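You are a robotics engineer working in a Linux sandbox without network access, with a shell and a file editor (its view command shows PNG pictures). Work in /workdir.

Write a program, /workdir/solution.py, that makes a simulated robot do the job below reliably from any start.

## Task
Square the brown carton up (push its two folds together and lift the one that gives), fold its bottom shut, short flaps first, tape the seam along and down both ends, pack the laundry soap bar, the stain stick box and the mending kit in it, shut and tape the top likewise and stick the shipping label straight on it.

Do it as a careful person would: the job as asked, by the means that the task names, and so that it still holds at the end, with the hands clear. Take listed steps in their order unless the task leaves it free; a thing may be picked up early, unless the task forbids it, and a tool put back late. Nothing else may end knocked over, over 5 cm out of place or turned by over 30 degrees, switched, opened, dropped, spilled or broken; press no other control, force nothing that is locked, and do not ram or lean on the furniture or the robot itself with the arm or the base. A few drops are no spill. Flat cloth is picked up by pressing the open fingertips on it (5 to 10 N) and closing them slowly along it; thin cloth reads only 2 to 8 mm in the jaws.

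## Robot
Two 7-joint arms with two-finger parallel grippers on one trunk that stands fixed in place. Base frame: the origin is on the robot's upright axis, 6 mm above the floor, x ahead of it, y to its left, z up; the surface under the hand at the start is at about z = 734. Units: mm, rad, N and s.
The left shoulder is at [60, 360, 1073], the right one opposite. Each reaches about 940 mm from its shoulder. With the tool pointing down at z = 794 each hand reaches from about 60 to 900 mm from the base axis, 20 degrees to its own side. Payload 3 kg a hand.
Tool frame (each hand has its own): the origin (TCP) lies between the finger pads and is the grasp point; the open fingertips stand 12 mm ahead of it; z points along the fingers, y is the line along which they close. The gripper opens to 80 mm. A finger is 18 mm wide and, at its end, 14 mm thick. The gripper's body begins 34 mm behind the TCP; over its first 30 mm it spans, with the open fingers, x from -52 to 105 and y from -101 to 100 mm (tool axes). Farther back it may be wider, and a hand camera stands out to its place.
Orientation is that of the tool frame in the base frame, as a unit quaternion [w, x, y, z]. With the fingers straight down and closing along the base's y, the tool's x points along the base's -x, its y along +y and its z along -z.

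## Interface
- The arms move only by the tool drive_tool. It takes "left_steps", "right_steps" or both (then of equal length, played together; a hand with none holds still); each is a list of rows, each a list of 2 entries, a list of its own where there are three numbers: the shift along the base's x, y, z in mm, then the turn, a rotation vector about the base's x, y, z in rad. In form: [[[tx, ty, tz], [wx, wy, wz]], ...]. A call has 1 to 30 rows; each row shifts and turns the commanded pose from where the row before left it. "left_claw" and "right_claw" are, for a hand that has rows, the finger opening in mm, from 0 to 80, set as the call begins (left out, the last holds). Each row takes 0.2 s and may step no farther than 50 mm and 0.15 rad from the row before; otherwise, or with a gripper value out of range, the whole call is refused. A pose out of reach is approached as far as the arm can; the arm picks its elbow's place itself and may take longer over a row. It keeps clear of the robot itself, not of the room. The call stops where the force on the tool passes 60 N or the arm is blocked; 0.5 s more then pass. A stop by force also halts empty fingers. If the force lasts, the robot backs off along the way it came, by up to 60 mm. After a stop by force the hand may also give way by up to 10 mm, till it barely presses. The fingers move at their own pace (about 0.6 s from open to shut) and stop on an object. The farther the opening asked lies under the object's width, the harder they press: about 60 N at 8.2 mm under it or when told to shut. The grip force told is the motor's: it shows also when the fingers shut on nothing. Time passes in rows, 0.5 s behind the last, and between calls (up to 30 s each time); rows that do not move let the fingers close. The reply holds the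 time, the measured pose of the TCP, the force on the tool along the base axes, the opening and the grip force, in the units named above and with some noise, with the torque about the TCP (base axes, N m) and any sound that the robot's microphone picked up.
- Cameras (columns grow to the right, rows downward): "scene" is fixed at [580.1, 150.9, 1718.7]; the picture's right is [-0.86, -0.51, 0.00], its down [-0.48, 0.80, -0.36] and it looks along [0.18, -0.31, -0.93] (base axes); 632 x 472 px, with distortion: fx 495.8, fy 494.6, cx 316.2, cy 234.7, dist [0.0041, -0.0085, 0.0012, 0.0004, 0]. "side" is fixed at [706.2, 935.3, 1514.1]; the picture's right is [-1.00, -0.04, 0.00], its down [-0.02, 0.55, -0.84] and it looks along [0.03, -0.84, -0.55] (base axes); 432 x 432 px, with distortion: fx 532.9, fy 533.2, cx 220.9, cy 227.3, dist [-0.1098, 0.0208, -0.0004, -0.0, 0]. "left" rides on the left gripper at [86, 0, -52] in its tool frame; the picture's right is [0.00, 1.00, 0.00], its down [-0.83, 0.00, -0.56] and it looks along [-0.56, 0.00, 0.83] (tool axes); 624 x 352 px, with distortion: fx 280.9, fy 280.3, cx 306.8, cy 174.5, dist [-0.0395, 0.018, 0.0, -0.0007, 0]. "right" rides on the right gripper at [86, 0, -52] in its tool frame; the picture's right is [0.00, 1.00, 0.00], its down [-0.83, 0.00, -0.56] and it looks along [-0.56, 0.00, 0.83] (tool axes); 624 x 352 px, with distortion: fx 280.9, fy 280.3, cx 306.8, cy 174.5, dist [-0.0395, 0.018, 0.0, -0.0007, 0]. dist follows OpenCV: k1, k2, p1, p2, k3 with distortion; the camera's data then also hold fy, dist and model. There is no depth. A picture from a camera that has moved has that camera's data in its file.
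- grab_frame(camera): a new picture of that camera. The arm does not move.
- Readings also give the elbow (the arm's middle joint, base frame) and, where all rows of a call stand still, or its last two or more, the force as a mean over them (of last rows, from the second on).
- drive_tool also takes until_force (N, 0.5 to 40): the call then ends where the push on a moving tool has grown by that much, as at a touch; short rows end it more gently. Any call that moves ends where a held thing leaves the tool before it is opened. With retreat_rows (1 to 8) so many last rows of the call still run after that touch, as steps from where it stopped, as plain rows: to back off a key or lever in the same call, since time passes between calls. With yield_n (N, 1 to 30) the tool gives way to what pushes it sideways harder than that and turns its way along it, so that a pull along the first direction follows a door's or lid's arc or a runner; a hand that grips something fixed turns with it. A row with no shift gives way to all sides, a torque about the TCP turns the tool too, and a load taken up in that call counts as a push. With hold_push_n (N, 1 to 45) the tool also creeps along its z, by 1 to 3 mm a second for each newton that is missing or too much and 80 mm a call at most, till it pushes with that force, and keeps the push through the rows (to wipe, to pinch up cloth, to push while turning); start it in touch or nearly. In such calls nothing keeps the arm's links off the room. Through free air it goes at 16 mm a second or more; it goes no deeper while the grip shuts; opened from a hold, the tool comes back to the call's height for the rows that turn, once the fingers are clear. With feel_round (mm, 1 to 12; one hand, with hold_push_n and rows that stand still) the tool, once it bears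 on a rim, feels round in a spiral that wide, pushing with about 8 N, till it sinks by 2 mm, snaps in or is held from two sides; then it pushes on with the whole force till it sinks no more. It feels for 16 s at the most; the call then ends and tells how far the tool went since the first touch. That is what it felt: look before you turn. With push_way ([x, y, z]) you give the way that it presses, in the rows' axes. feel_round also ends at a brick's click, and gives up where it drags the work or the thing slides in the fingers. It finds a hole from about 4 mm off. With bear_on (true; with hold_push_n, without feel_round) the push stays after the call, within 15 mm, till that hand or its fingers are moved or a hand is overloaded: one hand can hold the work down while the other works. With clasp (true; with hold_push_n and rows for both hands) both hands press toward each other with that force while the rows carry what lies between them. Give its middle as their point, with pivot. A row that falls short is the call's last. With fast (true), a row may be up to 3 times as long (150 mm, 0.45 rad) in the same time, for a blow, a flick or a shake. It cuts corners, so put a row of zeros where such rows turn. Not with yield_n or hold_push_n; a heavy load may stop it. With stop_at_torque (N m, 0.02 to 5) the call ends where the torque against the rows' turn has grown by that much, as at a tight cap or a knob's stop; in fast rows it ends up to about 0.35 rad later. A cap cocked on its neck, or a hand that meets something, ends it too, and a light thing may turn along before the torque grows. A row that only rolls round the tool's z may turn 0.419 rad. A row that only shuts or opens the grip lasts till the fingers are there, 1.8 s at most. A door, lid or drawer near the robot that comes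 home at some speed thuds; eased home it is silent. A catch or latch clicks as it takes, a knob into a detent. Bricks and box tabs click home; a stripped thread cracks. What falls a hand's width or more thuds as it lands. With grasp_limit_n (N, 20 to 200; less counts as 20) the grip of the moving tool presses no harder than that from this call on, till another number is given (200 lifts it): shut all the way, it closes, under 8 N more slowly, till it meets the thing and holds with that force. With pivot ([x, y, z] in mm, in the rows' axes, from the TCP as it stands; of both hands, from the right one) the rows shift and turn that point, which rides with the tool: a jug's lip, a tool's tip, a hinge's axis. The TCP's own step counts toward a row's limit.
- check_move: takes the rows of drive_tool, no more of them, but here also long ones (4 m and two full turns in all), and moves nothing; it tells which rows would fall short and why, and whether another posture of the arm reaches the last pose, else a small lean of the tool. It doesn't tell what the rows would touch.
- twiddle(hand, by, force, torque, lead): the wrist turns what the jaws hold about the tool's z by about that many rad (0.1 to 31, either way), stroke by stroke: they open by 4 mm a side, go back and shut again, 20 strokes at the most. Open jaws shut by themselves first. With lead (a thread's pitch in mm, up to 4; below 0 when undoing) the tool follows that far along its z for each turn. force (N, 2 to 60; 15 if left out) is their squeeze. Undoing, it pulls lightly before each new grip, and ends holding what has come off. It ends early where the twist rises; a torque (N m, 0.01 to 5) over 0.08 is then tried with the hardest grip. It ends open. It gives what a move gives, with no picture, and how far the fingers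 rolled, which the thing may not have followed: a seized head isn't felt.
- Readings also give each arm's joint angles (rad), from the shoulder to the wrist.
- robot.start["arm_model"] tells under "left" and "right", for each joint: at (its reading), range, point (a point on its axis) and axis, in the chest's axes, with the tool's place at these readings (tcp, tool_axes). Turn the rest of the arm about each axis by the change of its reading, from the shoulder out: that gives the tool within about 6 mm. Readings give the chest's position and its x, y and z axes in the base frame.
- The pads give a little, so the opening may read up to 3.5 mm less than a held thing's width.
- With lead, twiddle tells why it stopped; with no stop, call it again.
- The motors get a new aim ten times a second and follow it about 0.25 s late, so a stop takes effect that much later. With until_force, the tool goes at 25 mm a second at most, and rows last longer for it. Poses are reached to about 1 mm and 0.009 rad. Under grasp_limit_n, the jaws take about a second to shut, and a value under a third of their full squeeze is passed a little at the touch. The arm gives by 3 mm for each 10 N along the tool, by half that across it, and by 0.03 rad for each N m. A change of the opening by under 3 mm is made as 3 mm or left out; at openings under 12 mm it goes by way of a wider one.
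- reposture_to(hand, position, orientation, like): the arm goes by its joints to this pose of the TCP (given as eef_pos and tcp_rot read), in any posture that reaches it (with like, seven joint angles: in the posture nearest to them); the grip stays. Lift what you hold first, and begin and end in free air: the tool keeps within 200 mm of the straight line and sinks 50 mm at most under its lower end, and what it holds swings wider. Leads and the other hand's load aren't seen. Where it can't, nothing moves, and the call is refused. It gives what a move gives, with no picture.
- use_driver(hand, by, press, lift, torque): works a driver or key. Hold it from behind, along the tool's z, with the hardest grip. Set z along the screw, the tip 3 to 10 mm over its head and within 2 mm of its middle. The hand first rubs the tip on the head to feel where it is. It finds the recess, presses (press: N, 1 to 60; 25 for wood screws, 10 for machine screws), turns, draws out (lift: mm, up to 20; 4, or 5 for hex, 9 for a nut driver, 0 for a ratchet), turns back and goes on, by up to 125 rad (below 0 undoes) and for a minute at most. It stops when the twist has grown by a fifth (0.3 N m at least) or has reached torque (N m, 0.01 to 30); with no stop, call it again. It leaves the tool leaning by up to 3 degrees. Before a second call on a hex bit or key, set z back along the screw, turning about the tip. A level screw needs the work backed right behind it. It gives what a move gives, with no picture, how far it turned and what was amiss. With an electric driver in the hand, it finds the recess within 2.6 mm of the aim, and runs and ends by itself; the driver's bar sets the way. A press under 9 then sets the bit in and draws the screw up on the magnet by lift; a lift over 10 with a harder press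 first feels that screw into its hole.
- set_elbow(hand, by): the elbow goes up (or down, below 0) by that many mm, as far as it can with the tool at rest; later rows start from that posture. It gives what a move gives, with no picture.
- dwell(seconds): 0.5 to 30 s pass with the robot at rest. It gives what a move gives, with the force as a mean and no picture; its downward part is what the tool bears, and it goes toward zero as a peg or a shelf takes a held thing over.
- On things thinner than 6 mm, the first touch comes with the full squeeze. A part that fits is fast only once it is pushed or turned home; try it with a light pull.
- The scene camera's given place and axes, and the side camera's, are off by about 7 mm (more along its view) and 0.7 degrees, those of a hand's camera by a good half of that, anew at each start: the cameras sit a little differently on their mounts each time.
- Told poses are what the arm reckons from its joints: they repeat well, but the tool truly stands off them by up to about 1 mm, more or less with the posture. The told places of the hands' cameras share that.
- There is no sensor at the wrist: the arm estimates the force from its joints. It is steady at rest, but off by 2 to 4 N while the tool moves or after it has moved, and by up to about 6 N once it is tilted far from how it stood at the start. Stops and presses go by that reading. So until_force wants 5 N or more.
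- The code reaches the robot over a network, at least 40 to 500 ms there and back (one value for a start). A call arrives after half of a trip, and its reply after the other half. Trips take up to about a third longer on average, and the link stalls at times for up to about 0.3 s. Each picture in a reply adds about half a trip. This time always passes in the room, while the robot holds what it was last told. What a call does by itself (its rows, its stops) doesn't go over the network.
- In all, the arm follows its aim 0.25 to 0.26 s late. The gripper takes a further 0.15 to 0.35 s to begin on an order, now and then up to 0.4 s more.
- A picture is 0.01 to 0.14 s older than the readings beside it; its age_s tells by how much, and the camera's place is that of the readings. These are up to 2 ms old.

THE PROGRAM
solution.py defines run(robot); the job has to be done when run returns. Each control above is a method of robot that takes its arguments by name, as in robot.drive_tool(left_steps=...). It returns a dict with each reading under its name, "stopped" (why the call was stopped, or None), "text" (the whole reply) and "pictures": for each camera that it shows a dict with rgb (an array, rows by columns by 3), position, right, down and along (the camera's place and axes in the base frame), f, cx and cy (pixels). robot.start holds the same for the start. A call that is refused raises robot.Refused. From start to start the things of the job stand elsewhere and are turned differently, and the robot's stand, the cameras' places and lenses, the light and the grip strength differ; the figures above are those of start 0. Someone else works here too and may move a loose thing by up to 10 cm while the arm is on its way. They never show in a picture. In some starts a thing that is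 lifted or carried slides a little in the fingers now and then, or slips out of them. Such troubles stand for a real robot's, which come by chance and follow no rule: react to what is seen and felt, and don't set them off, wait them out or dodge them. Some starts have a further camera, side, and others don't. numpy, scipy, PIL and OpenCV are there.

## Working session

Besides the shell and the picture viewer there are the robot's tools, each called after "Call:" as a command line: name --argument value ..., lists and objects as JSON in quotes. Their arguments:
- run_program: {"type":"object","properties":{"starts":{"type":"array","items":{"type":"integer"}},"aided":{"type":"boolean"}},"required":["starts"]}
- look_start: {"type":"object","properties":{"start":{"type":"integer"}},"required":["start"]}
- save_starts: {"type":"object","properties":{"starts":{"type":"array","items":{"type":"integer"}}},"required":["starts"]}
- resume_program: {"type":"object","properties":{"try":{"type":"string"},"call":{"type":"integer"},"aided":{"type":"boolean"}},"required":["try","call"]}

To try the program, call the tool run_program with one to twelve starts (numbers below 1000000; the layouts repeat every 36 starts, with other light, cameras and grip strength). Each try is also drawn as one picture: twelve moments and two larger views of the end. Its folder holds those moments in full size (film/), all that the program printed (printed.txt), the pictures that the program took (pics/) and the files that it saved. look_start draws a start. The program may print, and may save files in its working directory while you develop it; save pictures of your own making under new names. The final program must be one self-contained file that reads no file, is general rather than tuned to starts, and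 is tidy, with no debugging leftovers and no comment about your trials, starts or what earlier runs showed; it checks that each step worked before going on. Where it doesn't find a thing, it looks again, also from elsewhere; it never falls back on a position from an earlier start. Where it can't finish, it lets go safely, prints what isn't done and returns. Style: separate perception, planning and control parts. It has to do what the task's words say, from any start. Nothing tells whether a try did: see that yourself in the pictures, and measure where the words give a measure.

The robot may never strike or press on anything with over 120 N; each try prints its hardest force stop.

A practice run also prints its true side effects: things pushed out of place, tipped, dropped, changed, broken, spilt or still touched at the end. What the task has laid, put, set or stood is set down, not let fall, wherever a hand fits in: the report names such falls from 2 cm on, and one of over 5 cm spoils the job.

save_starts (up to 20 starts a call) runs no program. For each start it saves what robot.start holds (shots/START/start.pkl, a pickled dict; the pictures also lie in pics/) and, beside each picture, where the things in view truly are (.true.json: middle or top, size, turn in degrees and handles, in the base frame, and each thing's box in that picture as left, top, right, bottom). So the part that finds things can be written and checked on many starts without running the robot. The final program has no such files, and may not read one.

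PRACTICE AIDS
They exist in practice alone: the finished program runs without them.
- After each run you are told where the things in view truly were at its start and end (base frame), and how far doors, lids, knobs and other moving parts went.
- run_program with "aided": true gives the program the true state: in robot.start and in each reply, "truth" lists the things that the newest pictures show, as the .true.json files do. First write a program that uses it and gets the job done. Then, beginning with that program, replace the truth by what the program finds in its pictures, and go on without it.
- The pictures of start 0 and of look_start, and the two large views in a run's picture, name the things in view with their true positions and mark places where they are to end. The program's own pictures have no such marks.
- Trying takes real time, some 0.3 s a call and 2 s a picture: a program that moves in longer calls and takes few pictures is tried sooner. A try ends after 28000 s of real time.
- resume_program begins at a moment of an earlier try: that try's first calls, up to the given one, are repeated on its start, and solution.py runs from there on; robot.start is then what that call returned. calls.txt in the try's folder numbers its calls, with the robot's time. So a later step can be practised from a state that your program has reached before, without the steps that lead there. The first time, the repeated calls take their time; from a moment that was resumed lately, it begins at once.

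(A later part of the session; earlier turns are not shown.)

View /tmp/m.png

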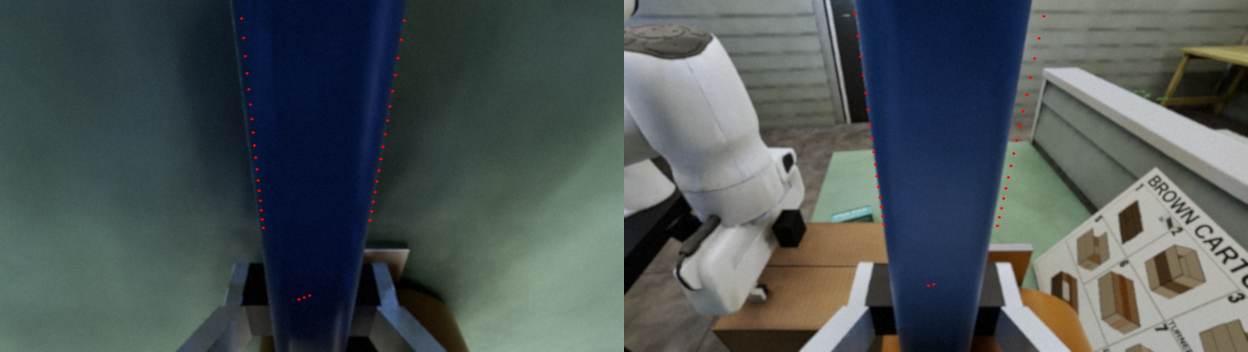

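```bash
cd /workdir && wc -l src/*.py && grep -n "eyes.snap(\"right\")" src/*.py
```

```text
   118 src/00_head.py
   502 src/10_vision.py
   194 src/20_poses.py
   569 src/25_plan.py
   341 src/30_control.py
   507 src/40_job.py
  2231 total
src/40_job.py:238:            if self.eyes.update([self.eyes.snap("right")], GUN):
src/40_job.py:245:                self.eyes.snap("right")
src/40_job.py:317:        self.eyes.snap("right")
```

```bash
cd /workdir && cat src/40_job.py | sed -n 1,420p
```

```text
# ----------------------------------------------------------------------------
# The job
# ----------------------------------------------------------------------------

def needed(plan, what):
    if plan is None:
        raise Failure(f"no way was found to {what}")
    return plan


def both(frame, pose_of, stations):
    return {hand: [frame @ pose_of(hand, station) for station in stations] for hand in HANDS}


class Job:
    def __init__(self, robot):
        self.scene = Scene()
        self.planner = Planner(robot.start, self.scene)
        self.arms = Arms(robot, self.planner)
        self.eyes = Eyes(robot, self.arms)
        self.gun_home = None
        self.packer = None
        self.inside = None

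    @property
    def carton(self):
        return self.scene.poses[CARTON]

    def steps(self):
        return [("find the things", self.eyes.survey),
                ("square the carton up", self.square_up),
                ("stand it bottom up", self.stand_up),
                ("fold the bottom's short flaps", lambda: self.fold_short_flaps(OPEN_HEIGHT)),
                ("fold the bottom's long flaps", lambda: self.fold_long_flaps(OPEN_HEIGHT)),
                ("tape the bottom", lambda: self.tape(OPEN_HEIGHT)),
                ("turn the carton over", self.turn_over),
                ("pack the goods", self.pack),
                ("fold the top's short flaps", lambda: self.fold_short_flaps(SHUT_HEIGHT)),
                ("fold the top's long flaps", lambda: self.fold_long_flaps(SHUT_HEIGHT)),
                ("tape the top", lambda: self.tape(SHUT_HEIGHT)),
                ("stick the label on", self.stick_label),
                ("put the tape gun back", self.return_gun)]

    # Sliding things along the table

    def drag(self, name, plan):
        """Presses on a thing and draws it to the place that the plan has chosen."""
        goal, (stroke,) = needed(plan, f"shift the {name}")
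        arms, hand, start = self.arms, stroke.hand, stroke.poses[0]
        arms.travel(stroke, *[arms.parking(other) for other in HANDS if other != hand], above=40)
        arms.go(hand, start + 3 * Z, step=8, rest=2)
        if arms.press(hand, 6 if name == CARTON else 4, 14):
            arms.go(hand, stroke.poses[-1] + (arms.aim[hand].p - start.p), step=10, twist=.06)
            self.scene.poses[name] = goal
        arms.shift([hand], 60 * Z, step=20)

    def make_room(self):
        """Shifts the flat carton, and what else is in the way, till the hands fit beside its folds."""
        for _ in range(5):
            plan = self.planner.squaring([0 * X])
            if plan:
                return plan
            in_the_way, plan = self.planner.making_room()
            for name in in_the_way:
                if name == GUN:
                    self.move_gun(needed(self.planner.gun_aside(plan.strokes), "lay the tape gun aside").option)
                else:
                    self.drag(name, self.planner.dragging_aside(name, plan.strokes))
                    self.eyes.seek(name)
            if not in_the_way:
                self.drag(CARTON, self.planner.dragging_carton(plan.option[0]))
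            self.look_over_flat_carton()
        raise Failure("no room could be made beside the carton's folds")

    def look_over_flat_carton(self):
        views = [view for hand, y in zip(HANDS, (130, -270))
                 for view in self.eyes.look(self.carton(0, y, 0), {hand: (0, -25 * SIDE[hand])}, 66, 360)]
        self.eyes.update(views, CARTON, GUN, *GOODS)

    # Squaring

    def square_up(self):
        for _ in range(5):
            plan = self.make_room()
            self.arms.travel(*plan.strokes[1:3], above=110)
            if not self.eyes.update([self.eyes.snap(hand) for hand in HANDS], CARTON, GUN, *GOODS):
                self.open_out(*plan.option[1:])
                return self.set_creases(plan.option[1])
        raise Failure("the things round the carton do not stay put")

    def open_out(self, x, slide):
        """Pushes the folds together and lifts the right one till the walls stand upright."""
        def folds(angles, off=0.):
            return both(self.carton, lambda hand, angle: raising(x, angle, slide, off)[hand], angles)

        self.arms.move({hand: [way[0] + 12 * Z] for hand, way in folds([2], 16).items()}, step=12)
        self.arms.move(folds([2], 16), step=4)
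        self.arms.move(folds([2]), step=3)
        angles = np.linspace(4, 80, 30)
        for _ in range(3):
            with contextlib.suppress(Stopped):
                self.arms.move(folds(angles))
                return self.scene.set_carton(self.carton @ Pose(-Y * slide), Planner.TUBE)
            angles = angles[[pose.p[2] > self.arms.pose("right").p[2] - 6 for pose in folds(angles)["right"]]]
        raise Failure("the carton does not open")

    def set_creases(self, x):
        """Racks the opened tube past square, one way or the other, until it rests square."""
        arms, angle = self.arms, 80
        for hold, tolerance in ((60, 2), (90, 2.5), (120, 4), (120, 6)):
            arms.go("right", self.carton @ racking(x, angle), step=3, twist=.04)
            if angle < 90:
                self.rack_over(x, angle, hold)
            else:
                arms.go("right", *[self.carton @ racking(x, a) for a in np.linspace(angle, 90 - (angle - 90) * (hold - 90) / 30, 5)], step=8)
                arms.shift(["right"], 24 * Z, step=3)
            arms.shift(["right"], 50 * Z, step=25)
            pose, angle = needed(fit_tube(self.eyes.round_carton(80), self.carton), "see the opened carton")
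            self.scene.set_carton(pose, Planner.TUBE)
            if abs(angle - 90) < tolerance:
                return
            left, right = Stroke("left", [pose @ backing(x, angle, 14)], 36), Stroke("right", [pose @ racking(x, angle, 3, 6)])
            arms.travel(left if angle < 90 else arms.parking("left"), right, above=50)
            if angle < 90:
                arms.go("left", *left.poses, pose @ backing(x, angle, 2), step=6)
            arms.go("right", *right.poses, step=10)
        raise Failure("the carton does not stay square")

    def rack_over(self, x, angle, hold):
        arms, tube, angles = self.arms, self.carton, np.linspace(angle, 100, 9)
        arms.move({"left": [tube @ backing(x, a) for a in angles], "right": [tube @ racking(x, a) for a in angles]}, step=8)
        arms.go("left", *[arms.aim["left"] + tube.R @ away for away in (vec(0, 55, 110), vec(0, 165, 170))], step=25)
        arms.go("right", *[tube @ racking(x, a) for a in range(105, 136, 5)], step=10)
        arms.wait(hold)
        arms.go("right", *[tube @ racking(x, a, 6, 0) for a in range(130, 79, -5)], step=10)

    # Turning the carton

    def tumble(self, plan, size):
        """Clasps the carton between the hands, gives it a quarter turn and sets it down."""
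        goal, way, contact, roll = plan.option
        grip = Pose(contact, turn(Y * rad(roll)))
        resting = tumbling(self.carton, goal, size, way, 0)

        def clasp(middles, off):
            return {hand: [middle @ grip @ clasping(hand, size[1] / 2 + off) for middle in middles] for hand in HANDS}

        def squeeze():
            return (self.arms.force("left") - self.arms.force("right")) @ self.carton.R[:, 1] / 2

        self.arms.travel(*plan.strokes[1:3])
        self.arms.move(clasp(resting[:1], 6), step=6, rest=2)
        free = squeeze()
        for off in range(-5, -18, -2):
            self.arms.move(clasp(resting[:1], off), step=3, rest=2)
            if squeeze() - free > 6.5:
                break
        else:
            raise Failure("the hands do not get hold of the carton")
        self.arms.move(clasp(tumbling(self.carton, goal, size, way, 20), off), step=20, twist=.09)
        self.arms.move(clasp([resting[-1] + -1.5 * Z], off), step=3)
        self.arms.move(clasp([resting[-1] + -1.5 * Z], 22), step=5)
        self.scene.set_carton(goal, size[::-1])

    def stand_up(self):
        self.tumble(needed(self.planner.standing_up(), "stand the carton up"), Planner.TUBE)
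        self.scene.set_carton(self.carton @ flat(0, 0, 0, np.pi / 2), Planner.STANDING + FLAP * Z)
        self.eyes.measure_standing(OPEN_HEIGHT, (0, 0), (0, 0))

    def turn_over(self):
        plan = needed(self.planner.flipping(0), "turn the carton over")
        self.tumble(plan, Planner.STANDING)
        self.tumble(needed(self.planner.flipping(1, plan.option[1]), "turn the carton over"), Planner.STANDING[::-1])
        self.eyes.measure_standing(SHUT_HEIGHT, (0, 0), (0, 0))
        goal, self.packer = needed(self.planner.packing_place(), "reach into the carton").option
        self.swing_to(goal, SHUT_HEIGHT)
        self.eyes.measure_standing(SHUT_HEIGHT, (0, 0), (0, 0))

    def swing_to(self, goal, height):
        """Slides and turns the standing carton by one of its raised long flaps."""
        stroke = needed(self.planner.turning(goal, height), "turn the carton round").strokes[0]
        hand = stroke.hand
        self.arms.travel(stroke, *[self.arms.parking(other) for other in HANDS if other != hand], above=55)
        self.arms.go(hand, stroke.poses[0], step=15)
        self.arms.jaws(hand, 0, limit=25)
        self.arms.go(hand, *stroke.poses, step=18, twist=.1)
        self.arms.jaws(hand, 40)
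        self.arms.shift([hand], 60 * Z, step=25)
        self.scene.poses[CARTON] = goal

    # Flaps

    def fold_short_flaps(self, height):
        """Bends each short flap far in, for as long as it takes to rest level."""
        arms, hands = self.arms, HANDS
        facing = {hand: self.planner.short_flap_facing(hand, self.carton) for hand in HANDS}

        def flaps(angles):
            return {hand: [self.carton @ on_short_flap(hand, facing[hand], height, angle) for angle in angles] for hand in hands}

        for bend, hold, least in ((155, 6, 88), (158, 10, 88), (162, 20, 87), (166, 40, 86)):
            arms.travel(*[Stroke(hand, way) for hand, way in flaps((-22, 90, 160)).items()], above=60)
            arms.move(flaps([-22]), step=20)
            arms.move(flaps(np.linspace(-10, bend, 22)))
            arms.wait(hold)
            arms.move(flaps(range(140, 49, -15)))
            arms.shift(hands, 90 * Z, step=25)
            views = self.eyes.measure_standing(height, (0, 0))[1]
            hands = [hand for hand in hands if short_flap_angle(views, self.carton, height, SIDE[hand]) < least]
            if not hands:
                return
        raise Failure("the short flaps do not stay folded")

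    def fold_long_flaps(self, height):
        def flaps(angles, radius=55):
            return both(self.carton, lambda hand, angle: on_long_flap(hand, height, angle, radius), angles)

        self.swing_to(needed(self.planner.taping_place(height), "tape the carton").option, height)
        self.eyes.measure_standing(height, (0, 0))
        self.arms.travel(*[Stroke(hand, way, 60) for hand, way in flaps((-28, 95), 65).items()])
        self.arms.move(flaps(range(-10, 31, 8), 62), rest=2)
        self.arms.move(flaps(np.linspace(38, 97, 9)), rest=2)
        self.arms.wait(15)
        self.arms.move(flaps(range(85, 9, -15)))
        self.arms.shift(HANDS, 60 * Z, step=25)
        if min(self.eyes.measure_standing(height, (50, 50))[0].long_flaps) < 30:
            raise Failure("the long flaps do not stay folded")

    # Tape

    def grip_gun(self):
        """Grips the gun by its handle; gives the hand's pose in the gun's frame."""
        for _ in range(5):
            plan = needed(self.planner.gun_grip(), "take the tape gun")
            self.arms.travel(plan.strokes[0])
            if self.eyes.update([self.eyes.snap("right")], GUN):
                self.gun_home = None
                continue
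            grip = self.scene.poses[GUN] @ plan.option
            self.arms.go("right", grip + 45 * Z, grip, step=12)
            self.arms.jaws("right", 0)
            if 16 < self.arms.gap("right") < 28:
                self.eyes.snap("right")
                self.gun_home = self.gun_home or self.scene.poses[GUN]
                return plan.option
            self.arms.jaws("right", 56)
            self.arms.shift(["right"], 90 * Z, step=20)
        raise Failure("the tape gun could not be gripped")

    def put_gun(self, place, hold):
        """Lays the gun down; tells whether it was in the fingers till then."""
        with contextlib.suppress(Slipped):
            if self.arms.holds("right"):
                self.arms.set_down(Stroke("right", [place @ hold], 56, carried(GUN_BALLS, hold.inverse())), GUN)
                self.scene.poses[GUN] = place
                return True
        return False

    def move_gun(self, place):
        hold = self.grip_gun()
        with contextlib.suppress(Slipped):
            self.arms.shift(["right"], 90 * Z, step=20)
        if not self.put_gun(place, hold):
            self.eyes.seek(GUN)

    def tape(self, height):
        for _ in range(4):
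            self.hold_flaps_shut(height)
            try:
                hold = self.grip_gun()
                with contextlib.suppress(Failure):
                    self.run_tape(height, hold)
                laid = self.put_gun(self.scene.poses[GUN] if height == OPEN_HEIGHT else self.gun_home, hold)
            finally:
                self.arms.shift(["left"], 90 * Z, step=15)
                self.scene.set_carton(self.carton, (2 * HALF_LONG, 2 * HALF_WIDE, height + 60))
            if not laid:
                self.eyes.seek(GUN)
            if self.eyes.taped(height):
                return
        raise Failure("the tape does not cover the seam and both ends")

    def return_gun(self):
        for _ in range(4):
            if rows_between(self.scene.poses[GUN], self.gun_home, 20, .2) < 1:
                return
            self.move_gun(self.gun_home)
        raise Failure("the tape gun is not back in its place")

    def hold_flaps_shut(self, height):
        arms, top = self.arms, self.carton + Z * height
        arms.travel(Stroke("left", [top @ straddling(0), top @ steadying("left", 0)]), arms.parking("right"), above=95)
        arms.go("left", top @ straddling(10), step=10)
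        arms.go("left", top @ straddling(-12), step=4, rest=2)
        self.scene.set_carton(self.carton, (2 * HALF_LONG, 2 * HALF_WIDE, height))

    def run_tape(self, height, hold):
        """Rolls the gun up the far end, along the seam and down the near end, feeling for each face, and cuts."""
        arms, top, offset = self.arms, self.carton + Z * height, np.zeros(3)

        def roll(stations, step=4):
            arms.heard = ""
            arms.go("right", *[top @ (gun_at(*station) + offset) @ hold for station in stations], step=step, twist=.05, rest=2)
            return arms.force("right") @ top.R

        def roll_till(sound, stations, what):
            for station in stations:
                roll([station])
                if sound in arms.heard:
                    return station
            raise Failure(what)

        arms.shift(["right"], 90 * Z, step=20)
        arms.travel(self.planner.tape_stroke(self.carton, height, hold), without=[GUN], twist=.11, open_jaws=False)
        self.eyes.snap("right")
        roll(TAPE_APPROACH, 25)
        free = roll(TAPE_APPROACH[-1:])
        offset[0] = roll_till("rip", TAPE_PRESS, "the tape does not take")[0] - 4 - TAPE_UP[0][0]
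        offset[:] = 0, 0, np.clip((roll(TAPE_UP) - free)[2] - 11, -12, 12) / 2.2
        arms.go("left", top @ straddling(15), top @ (straddling(40) + 80 * Y), top @ steadying("left", 25), step=20)
        arms.go("left", top @ steadying("left", -9), step=5, rest=2)
        arms.raise_elbow("right")
        roll(TAPE_ALONG, 9)
        free = roll(TAPE_ROUND)
        offset[0] = np.clip((roll(TAPE_DOWN[:1]) - free)[0] + 9, -6, 8) / 1.3
        roll(TAPE_DOWN)
        roll_till("snap", TAPE_CUT, "the tape was not cut")
        roll(TAPE_LEAVE[:1])
        roll(TAPE_LEAVE[1:], 25)

    # Packing

    def pack(self):
        waiting = list(GOODS)
        for _ in range(25):
            names = waiting[:-1] or waiting
            plans = {name: self.planner.good_grip(self.packer, name) for name in names}
            name = next((name for name in names if plans[name]), None)
            if name is None:
                self.drag(names[0], self.planner.dragging_free(self.packer, names[0]))
                self.eyes.seek(names[0])
            elif self.pack_good(name, plans[name], waiting):
                waiting.remove(name)
                del self.scene.poses[name]
                if waiting:
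                    self.gather([name for name in GOODS if name not in waiting])
            if not waiting:
                return
        raise Failure("not packed: " + ", ".join(waiting))

    def pack_good(self, name, plan, loose):
        """One attempt to bring a good into the carton; tells whether it then lies there."""
        arms, hand, (end, lean, play) = self.arms, self.packer, plan.option
        arms.travel(plan.strokes[0]._replace(gap=80), *[arms.parking(other) for other in HANDS if other != hand])
        known = self.scene.poses[name]
        if self.eyes.update([self.eyes.snap(hand)], *loose):
            return False
        seen = self.scene.poses[name]
        pose, hold = flat(*seen.p, known.yaw + wrap(seen.yaw - known.yaw, np.pi) + end), holding_good(name, lean)
        load = carried(edge_balls(GOODS[name], 0), hold.inverse())
        way = [self.carton @ station for station in stowing(name, len(GOODS) - len(loose), hand)]
        stowed = False
        try:
            if not self.take_good(name, pose, pose @ hold, GOODS[name][1] + play):
                return False
            arms.travel(Stroke(hand, way, GOODS[name][1], load), without=[name], twist=.11, open_jaws=False)
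            if self.eyes.hangs_well(hand, name, arms.pose(hand) @ hold.inverse()):
                stowed = self.stow(name, way)
        except (Slipped, Stopped):
            pass
        finally:
            with contextlib.suppress(Slipped):
                if arms.holds(hand):
                    arms.set_down(Stroke(hand, [pose @ hold], GOODS[name][1] + play, load), name)
        self.look_inside()
        if len(seen_in_carton(name, self.inside, self.carton)) or (stowed and name == SOAP):
            return True
        self.eyes.seek(name)
        return False

    def take_good(self, name, pose, grip, wide):
        """Grips a good, the boxes as lightly as the jaws allow, and lifts it; tells whether it is held."""
        arms, hand, width = self.arms, self.packer, GOODS[name][1]
        for kept in (.75, .75, 0):
            arms.go(hand, grip + 65 * Z, step=20, jaws={hand: wide})
            if name != SOAP:
                arms.open_in_step(hand, wide)
            arms.go(hand, grip + 24 * Z, step=20, rest=2, jaws={hand: wide})
            if arms.go(hand, grip, step=4, until_force=7) or not self.eyes.lies_between_fingers(hand, name, pose):
                break
            if name == SOAP:
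                arms.jaws(hand, width - 2.5)
            else:
                arms.grip_lightly(hand, width)
            least = max(kept * arms.squeeze(hand), .6)
            arms.go(hand, grip + 12 * Z, step=3, rest=5)
            if arms.squeeze(hand) >= least:
                arms.go(hand, grip + 45 * Z, step=10)
                return True
            arms.go(hand, grip + Z, step=4)
            arms.jaws(hand, wide)
        arms.go(hand, grip + 45 * Z, step=10)
        return False

    def stow(self, name, way):
        """Lets a good go in the carton; tells whether it was held all the way."""
        arms, hand = self.arms, self.packer
        try:
            with contextlib.suppress(Slipped):
                arms.go(hand, *way[:-1], step=10, rest=1)
                arms.go(hand, way[-1], step=3, until_force=7)
            held = arms.holds(hand)
            arms.jaws(hand, GOODS[name][1] + 7)
            return held
        finally:
            arms.go(hand, *[pose for pose in way[-2:1:-1] if pose.p[2] > arms.aim[hand].p[2]], way[2] + 60 * Z, step=12)

    def gather(self, packed):
```

```bash
cd /workdir && sed -n 420,510p src/40_job.py; cat src/30_control.py
```

```text
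    def gather(self, packed):
        """Draws the goods toward the carton's middle till the short flaps can swing past them.

        A closing finger draws a good along, while the hand's body at the end wall keeps the carton from following.
        """
        arms, hand = self.arms, self.packer
        for _ in range(4):
            edge = max((x for name in packed for x, _, _ in seen_in_carton(name, self.inside, self.carton)), key=abs, default=0)
            if abs(edge) <= 52:
                return
            way, gap = gathering(edge)
            way = [self.carton @ pose for pose in way]
            arms.travel(Stroke(hand, way, gap))
            arms.go(hand, *way, step=12, rest=2)
            if arms.press(hand, 4, 14):
                arms.jaws(hand, 13)
            arms.go(hand, arms.aim[hand] + 15 * Z, *way[-2::-1], step=12)
            self.look_inside()

    def look_inside(self):
        self.inside = needed(self.eyes.look(self.carton.p, {self.packer: (0, 30, -30)}, 84, 340) or None, "look into the carton")[0]

    # Label

    def stick_label(self):
        swing, slip = self.take_label()
        root = label_root(swing)
        self.lay_label([self.planner.label_spot() @ pose @ root @ (root @ slip).inverse() for pose in laying(swing)])
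        self.smooth_label(self.eyes.laid_label() or self.planner.label_spot())
        label = self.eyes.laid_label()
        if label is None or abs(wrap(label.yaw - self.carton.yaw, np.pi)) > rad(6):
            raise Failure("the label is not seen lying straight on the carton")

    def take_label(self):
        """Peels the label off and brings it over the carton; gives the hand's swing and the label's slip in it."""
        arms, spot = self.arms, self.planner.label_spot()
        for _ in range(4):
            self.eyes.seek(LABEL)
            swing, (stroke,) = needed(self.planner.labelling(), "take the label")
            peel = [self.scene.poses[LABEL] @ pose for pose in peeling(swing)]
            arms.travel(stroke, arms.parking("right"))
            arms.go("left", peel[1], step=8)
            arms.jaws("left", 0, limit=25)
            with contextlib.suppress(Slipped):
                arms.go("left", *peel[2:], step=5)
                arms.travel(Stroke("left", [spot @ pose for pose in laying(swing)], 0, LABEL_BALLS), twist=.1, open_jaws=False)
                for azimuths in ((110, 90, 70), (70, 50)):
                    slip = held_label(arms.pose("left") @ label_root(swing), self.eyes.look(spot.p + 50 * Z, {"right": azimuths}, 60, 280))
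                    if slip:
                        return swing, slip
        raise Failure("the label could not be taken")

    def lay_label(self, way):
        """Lays the label, and holds the carton while the finger comes off the label's glue."""
        arms = self.arms
        arms.go("left", *way, step=4, rest=2)
        holding = self.planner.steadying_beside(arms.obstacles(["right"], [CARTON]))
        if holding:
            with contextlib.suppress(FellShort):
                arms.travel(*holding.strokes)
                arms.shift(["right"], -48 * Z, step=6, rest=2)
        arms.jaws("left", 14)
        arms.shift(["left"], -25 * way[-1].R[:, 2], step=4)
        arms.shift(["left"], self.carton.R @ vec(-25, 0, 20), step=5)
        arms.shift(HANDS, 50 * Z, step=15)

    def smooth_label(self, label):
        arms, (stroke,) = self.arms, needed(self.planner.smoothing(label), "press the label down").strokes
        arms.travel(stroke, *[arms.parking(hand) for hand in HANDS if hand != stroke.hand], above=45)
        for pose in stroke.poses:
            arms.go(stroke.hand, pose + 25 * Z, step=20)
            arms.go(stroke.hand, pose + -5 * Z, step=6, rest=3)
            arms.go(stroke.hand, pose + 25 * Z, step=20)

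    def withdraw(self):
        self.arms.park(*HANDS)


def run(robot):
    job = Job(robot)
    steps = job.steps()
    for done, (_, step) in enumerate(steps):
        try:
            step()
        except (Failure, robot.Refused) as trouble:
            print(f"Stopped: {trouble}. Not done: " + "; ".join(name for name, _ in steps[done:]) + ".")
            break
    job.withdraw()


# ----------------------------------------------------------------------------
# Control: moving the arms, and pointing their cameras
# ----------------------------------------------------------------------------

class Stopped(Failure):
    """A move was stopped by force."""


class FellShort(Failure):
    """A hand did not get to its goal."""


class Slipped(Failure):
    """A held thing left the fingers."""


def along(way, part):
    place = part * (len(way) - 1)
    k = min(int(place), len(way) - 2)
    return way[k].toward(way[k + 1], place - k)


def rows_between(start, goal, step, twist):
    return max(np.linalg.norm(goal.p - start.p) / step, np.linalg.norm(rotvec(goal.R @ start.R.T)) / twist)


class Arms:
    """Drives the hands through poses and keeps the latest readings."""

    STIFFNESS = 3.

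    def __init__(self, robot, planner):
        self.robot, self.planner, self.scene = robot, planner, planner.scene
        self.reading = robot.start
        self.aim = {hand: self.pose(hand) for hand in HANDS}
        self.heard = ""

    def pose(self, hand):
        w, x, y, z = self.reading[hand + "_tcp_rot"]
        return Pose(self.reading[hand + "_eef_pos"], Rotation.from_quat((x, y, z, w)).as_matrix())

    def force(self, hand):
        return vec(*self.reading[hand + "_force"])

    def joints(self, hand):
        return vec(*self.reading[hand + "_joint angles"])

    def gap(self, hand):
        return self.reading[hand + "_finger_gap"]

    def squeeze(self, hand):
        """The grip's force; a small one is read several times, as it is hardly above the noise."""
        forces = [self.reading[hand + "_grasp_force"]]
        while np.mean(forces) < 3 and len(forces) < 7:
            self.wait(.5)
            forces.append(self.reading[hand + "_grasp_force"])
        return np.mean(forces)

    def holds(self, hand):
        return 10 < self.gap(hand) < 70 and self.squeeze(hand) > .45

    def _note(self, reading):
        self.reading = reading
        self.heard += " ".join(line for line in reading["text"].splitlines() if line.startswith("heard"))

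    def _on_aim(self, hand):
        return rows_between(self.pose(hand), self.aim[hand], 7 + .7 * np.linalg.norm(self.force(hand)), .12) < 1

    def move(self, ways, step=45., twist=.14, rest=0, jaws=None, **options):
        """Takes the hands together through their poses; tells whether until_force ended the move."""
        passed = {hand: [self.pose(hand) if "until_force" in options else self.aim[hand]] for hand in ways}
        for goals in zip(*ways.values()):
            count = max(rows_between(passed[hand][-1], goal, step, twist) for hand, goal in zip(ways, goals))
            parts = np.linspace(0, 1, max(int(np.ceil(count - 1e-3)), 1) + 1)[1:]
            for hand, goal in zip(ways, goals):
                passed[hand] += [passed[hand][-1].toward(goal, part) for part in parts]
        rows = {hand: [[(b.p - a.p).tolist(), rotvec(b.R @ a.R.T).tolist()] for a, b in zip(poses, poses[1:])]
                + [[[0, 0, 0], [0, 0, 0]]] * rest for hand, poses in passed.items()}
        options.update({hand + "_claw": float(gap) for hand, gap in (jaws or {}).items()})
        for first in range(0, max(map(len, rows.values())), 30):
            self._note(self.robot.drive_tool(**{hand + "_steps": rows[hand][first:first + 30] for hand in ways}, **options))
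            self.aim.update({hand: poses[:first + 31][-1] for hand, poses in passed.items()})
            reason = self.reading["stopped"]
            if reason or not all(map(self._on_aim, ways)):
                self.aim.update({hand: self.pose(hand) for hand in ways})
                if not reason:
                    raise FellShort("a hand fell short of its goal")
                if "left the tool" in reason:
                    raise Slipped(reason)
                if "until_force" not in options:
                    raise Stopped(reason)
                return True
        return False

    def go(self, hand, *poses, **options):
        return self.move({hand: poses}, **options)

    def shift(self, hands, by, **options):
        return self.move({hand: [self.aim[hand] + by] for hand in hands}, **options)

    def jaws(self, hand, gap, limit=200):
        self.go(hand, self.aim[hand], jaws={hand: gap}, rest=2, grasp_limit_n=limit)

    def _exact_gap(self, hand):
        """Short moves of the jaws are whole millimetres, so how they are rounded tells the gap finely."""
        gap = self.gap(hand)
        for move, doubt in ((5, .18), (-5, .09), (5, .045), (-5, .02)):
            self.jaws(hand, gap + move - .5)
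            moved = round(self.gap(hand) - gap)
            gap += moved + (-doubt if moved == move else doubt)
        return gap

    def open_in_step(self, hand, wide):
        """Long moves of the jaws end anywhere: repeats them till the gap lies just over a whole millimetre."""
        for _ in range(40):
            if abs(wrap(self.gap(hand) - .22, 1)) < .28 and abs(wrap(self._exact_gap(hand) - .22, 1)) < .095:
                return
            for opening in (76, 14, wide):
                self.jaws(hand, opening)

    def grip_lightly(self, hand, width):
        """Centres a box between the jaws and closes them by less than the millimetre that brings the full squeeze."""
        for play in (2.6, 1.6, .6, .6):
            self.jaws(hand, width + play)
            askew = play == 1.6 and self.squeeze(hand) > 1
            self.jaws(hand, width + 7)
            if askew:
                return
        self.jaws(hand, width + wrap(self._exact_gap(hand) - .56, 1))

    def raise_elbow(self, hand):
        """Brings an elbow that has swung aside back up, where it leaves the wrist its range."""
        if abs(self.joints(hand)[2]) > .9:
            with contextlib.suppress(self.robot.Refused):
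                self._note(self.robot.set_elbow(hand=hand, by=200))

    def wait(self, seconds):
        for _ in range(int(np.ceil(seconds / 30))):
            self._note(self.robot.dwell(seconds=max(seconds / np.ceil(seconds / 30), .5)))

    def press(self, hand, force, reach):
        """Goes down in small steps, from just above a thing, until it bears that force."""
        free, start = self.force(hand)[2], self.aim[hand].p[2]
        while self.force(hand)[2] - free < force:
            if start - self.aim[hand].p[2] >= reach:
                return False
            self.shift([hand], -Z * max((force + free - self.force(hand)[2]) / self.STIFFNESS, .7), rest=2)
        return True

    def _reposture(self, hand, pose, joints):
        x, y, z, w = Rotation.from_matrix(pose.R).as_quat()
        with contextlib.suppress(self.robot.Refused):
            self._note(self.robot.reposture_to(hand=hand, position=pose.p.tolist(), orientation=[w, x, y, z], like=joints.tolist()))
            self.aim[hand] = self.pose(hand)

    def obstacles(self, moving, without=()):
        """The things on the table and the hands that stand still."""
        shapes = (((-55, -101, -260), (60, 101, -37)), ((0, -20, -90), (114, 20, -50)), ((-9, -55, -40), (9, 55, 12)))
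        return self.scene.obstacles(*without) + [Box(self.aim[hand], *shape) for hand in HANDS if hand not in moving for shape in shapes]

    def _cross(self, strokes, without, twist, jaws):
        """Follows the planned routes, and then takes the planned postures where there is room to."""
        obstacles = self.obstacles(strokes, without)
        routes = {hand: self.planner.route(stroke, self.aim[hand], self.joints(hand), obstacles) for hand, stroke in strokes.items()}
        count = max(sum(rows_between(a, b, 42, .93 * twist) for a, b in zip(way, way[1:])) for way, _ in routes.values())
        parts = np.linspace(0, 1, int(count) + 2)
        self.move({hand: [along(way, part) for part in parts] for hand, (way, _) in routes.items()}, 49, 1.06 * twist, jaws=jaws)
        for hand, (way, wanted) in routes.items():
            joints = self.joints(hand)
            if np.abs(joints - wanted).max() > .5 and self.planner.can_swing(strokes[hand], joints, wanted, self.obstacles([hand], without)):
                self._reposture(hand, way[-1], wanted)

    def travel(self, *strokes, above=0., without=(), twist=.14, open_jaws=True):
        """Takes hands through free air to the start of their strokes, or to that far above it."""
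        strokes = {stroke.hand: stroke._replace(poses=[stroke.poses[0] + Z * above, *stroke.poses]) for stroke in strokes}
        try:
            self._cross(strokes, without, twist, {hand: stroke.gap for hand, stroke in strokes.items() if open_jaws})
        except FellShort:
            for hand, stroke in strokes.items():
                self._cross({hand: stroke._replace(poses=self.parking(hand).poses)}, without, twist, {})
            for hand, stroke in strokes.items():
                self._cross({hand: stroke}, without, twist, {})
        goals = {hand: stroke.poses[:1] for hand, stroke in strokes.items()}
        self.move(goals, 30, rest=2)
        astray = {hand: self.pose(hand) for hand in goals if rows_between(self.pose(hand), self.aim[hand], 2, .02) > 1}
        if astray:
            self.aim.update(astray)
            self.move(goals, rest=1)

    def set_down(self, stroke, name):
        """Puts the held thing down at the stroke's pose and opens the jaws to the stroke's gap."""
        self.travel(stroke, above=50, without=[name], twist=.11, open_jaws=False)
        self.go(stroke.hand, stroke.poses[0] + 14 * Z, step=12, rest=1)
        self.go(stroke.hand, stroke.poses[0] + -1 * Z, step=3, until_force=14)
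        self.jaws(stroke.hand, stroke.gap)
        self.shift([stroke.hand], 90 * Z, step=25)

    def parking(self, hand):
        return Stroke(hand, [Pose((380, {"left": 460, "right": -600}[hand], self.scene.table + 330), DOWN)])

    def park(self, *hands):
        self.travel(*map(self.parking, hands))


class Eyes:
    """Keeps the scene up to date from the hands' cameras."""

    def __init__(self, robot, arms):
        self.robot, self.arms, self.planner, self.scene = robot, arms, arms.planner, arms.scene
        self.mounts = {hand: np.zeros(6) for hand in HANDS}
        self.chromas = {hand: [] for hand in HANDS}
        self.doubted = Pose(0 * X)

    def snap(self, hand):
        picture = self.robot.grab_frame(camera=hand)["pictures"][hand]
        chroma, chromas = table_chroma(picture["rgb"]), self.chromas[hand]
        if chroma is not None and len(chromas) < len(SURVEY):
            chromas.append(chroma)
        return View(picture, self.mounts[hand], self.arms.gap(hand), np.mean(chromas or [TABLE_CHROMA], 0))

    def look(self, target, azimuths, pitch, distance):
        """Views of the target; azimuths names the hands, each with its ways of looking, best first."""
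        obstacles = self.arms.obstacles(azimuths)
        strokes = [self.planner.viewpoint(hand, target, ways, pitch, distance, obstacles) for hand, ways in azimuths.items()]
        strokes = [stroke for stroke in strokes if stroke]
        if strokes:
            self.arms.travel(*strokes)
        return [self.snap(stroke.hand) for stroke in strokes]

    def survey(self):
        """Finds the table and the things on it, and learns how the cameras sit on their mounts."""
        scene, views = self.scene, []
        for x, spread, yaw, tilt in SURVEY:
            rotations = {hand: turn(-Z * SIDE[hand] * rad(yaw)) @ turn(Y * rad(tilt)) @ DOWN for hand in HANDS}
            middle = scene.poses[CARTON].p[1] - 70 if CARTON in scene.poses else -150
            self.arms.travel(*[Stroke(hand, [Pose((x, middle + SIDE[hand] * spread, scene.table + 300), rotations[hand])]) for hand in HANDS])
            views += map(self.snap, HANDS)
            if CARTON not in scene.poses:
                scene.poses.update((CARTON, pose) for pose in (find_flat_carton([view], scene.table) for view in views[-2:]) if pose)
        if CARTON not in scene.poses:
            raise Failure("the carton was not found")
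        self._take_stock(views, 12)
        scene.table = self._touch_table(views)
        self._take_stock(views, .3)
        for name in (GUN, LABEL, *GOODS):
            if name not in scene.poses:
                self.seek(name)

    def _take_stock(self, views, height_doubt):
        scene = self.scene
        scene.poses[CARTON] = calibrate(views, list(self.mounts.values()), scene.poses[CARTON], scene.table, height_doubt)
        scene.table = scene.poses[CARTON].p[2]
        scene.top = find_table_top(views, scene.table)
        if scene.top is None:
            raise Failure("the table was not found")
        for name in (BOARD, GUN, LABEL, *GOODS):
            found = find_board(views, scene.table) if name == BOARD else find(name, views, scene.table, scene.in_the_open)
            if found:
                scene.poses[name] = found

    def _touch_table(self, views):
        plan = self.planner.table_touch(lambda points: ground_map(views, "table", points).min() > .6)
        if plan is None:
            raise Failure("no bare spot of the table is in reach")
        hand = plan.strokes[0].hand
        self.arms.travel(plan.strokes[0], above=35)
        self.arms.shift([hand], -22 * Z, step=6, rest=1)
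        if not self.arms.shift([hand], -35 * Z, step=2.5, until_force=6):
            raise Failure("the table was not felt")
        height = self.arms.pose(hand).p[2] - FINGERTIP
        self.arms.shift([hand], 60 * Z, step=20)
        return height

    def update(self, views, *names):
        """Takes the things' places from the views; tells whether any has moved."""
        moved = False
        for name in names:
            known = self.scene.poses[name]
            if in_sight(name, known, views):
                found = track(name, known, views) or find(name, views, self.scene.table, self.scene.in_the_open)
                if found:
                    self.scene.poses[name] = found
                else:
                    self.seek(name)
                moved |= not found or np.linalg.norm(found.p - known.p) > 7 or abs(wrap(found.yaw - known.yaw, np.pi)) > .12
        return moved

    def lies_between_fingers(self, hand, name, pose):
        """Whether a good still lies at that pose; a doubt that the view from above has since refuted is not raised again."""
        seen, fill = close_up(name, pose, self.snap(hand), lifted=False)
        if (fill > .3 and rows_between(seen, pose, 8, .1) < 1) or rows_between(self.doubted, pose, 3, .03) < 1:
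            return True
        self.doubted = pose
        return False

    def hangs_well(self, hand, name, pose):
        seen, fill = close_up(name, pose, self.snap(hand), lifted=True)
        return fill < .5 or rows_between(seen, pose, 22, .5) < 1

    def seek(self, name):
        """Looks for a thing from one place after another."""
        scene, hand = self.scene, "right" if name in (GUN, CARTON) else "left"
        middle = scene.poses[name].p if name in scene.poses else scene.poses[CARTON].p + Y * SIDE[hand] * 300
        self.arms.park(*set(HANDS) - {hand})
        for shift, azimuth, pitch, distance in SEARCH:
            views = self.look(middle + vec(*shift, 0), {hand: (azimuth, azimuth / 2, 0)}, pitch, distance)
            found = find(name, views, scene.table, scene.in_the_open)
            if found:
                scene.poses[name] = found
                return
        raise Failure(f"the {name} was not found")

    def round_carton(self, height):
        """A view of the carton from each hand's side."""
        return self.look(self.scene.poses[CARTON].p + Z * height, {"left": (-50, -35, -65), "right": (50, 35, 65)}, 48, 430)

    def measure_standing(self, height, long_flaps=(), short_flaps=()):
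        """Updates the standing carton's place from new views; the flaps' angles are as expected."""
        for _ in range(2):
            views = self.round_carton(height / 2 + 30)
            found = fit_standing(views, self.scene.poses[CARTON], height, long_flaps, short_flaps)
            if found:
                top = height + FLAP * cos(min(found.long_flaps, default=90))
                self.scene.set_carton(found.pose, (2 * HALF_LONG, 2 * HALF_WIDE, top))
                return found, views
        raise Failure("the carton does not stand as it should")

    def laid_label(self):
        return laid_label(self.measure_standing(SHUT_HEIGHT)[1], self.scene.poses[CARTON])

    def taped(self, height):
        """Whether tape shows all along the seam and down both ends."""
        views = self.measure_standing(height)[1]
        carton = self.scene.poses[CARTON]
        self.arms.park("left")
        for end in (-1, 1):
            azimuths = np.degrees(carton.yaw) + 90 * (1 + end) - end * vec(0, 20, 40)
            views += self.look(carton(end * HALF_LONG, 0, height - 25), {"right": azimuths}, 56, 210)
        return min(tape_cover(views, carton, height)) > .8
```

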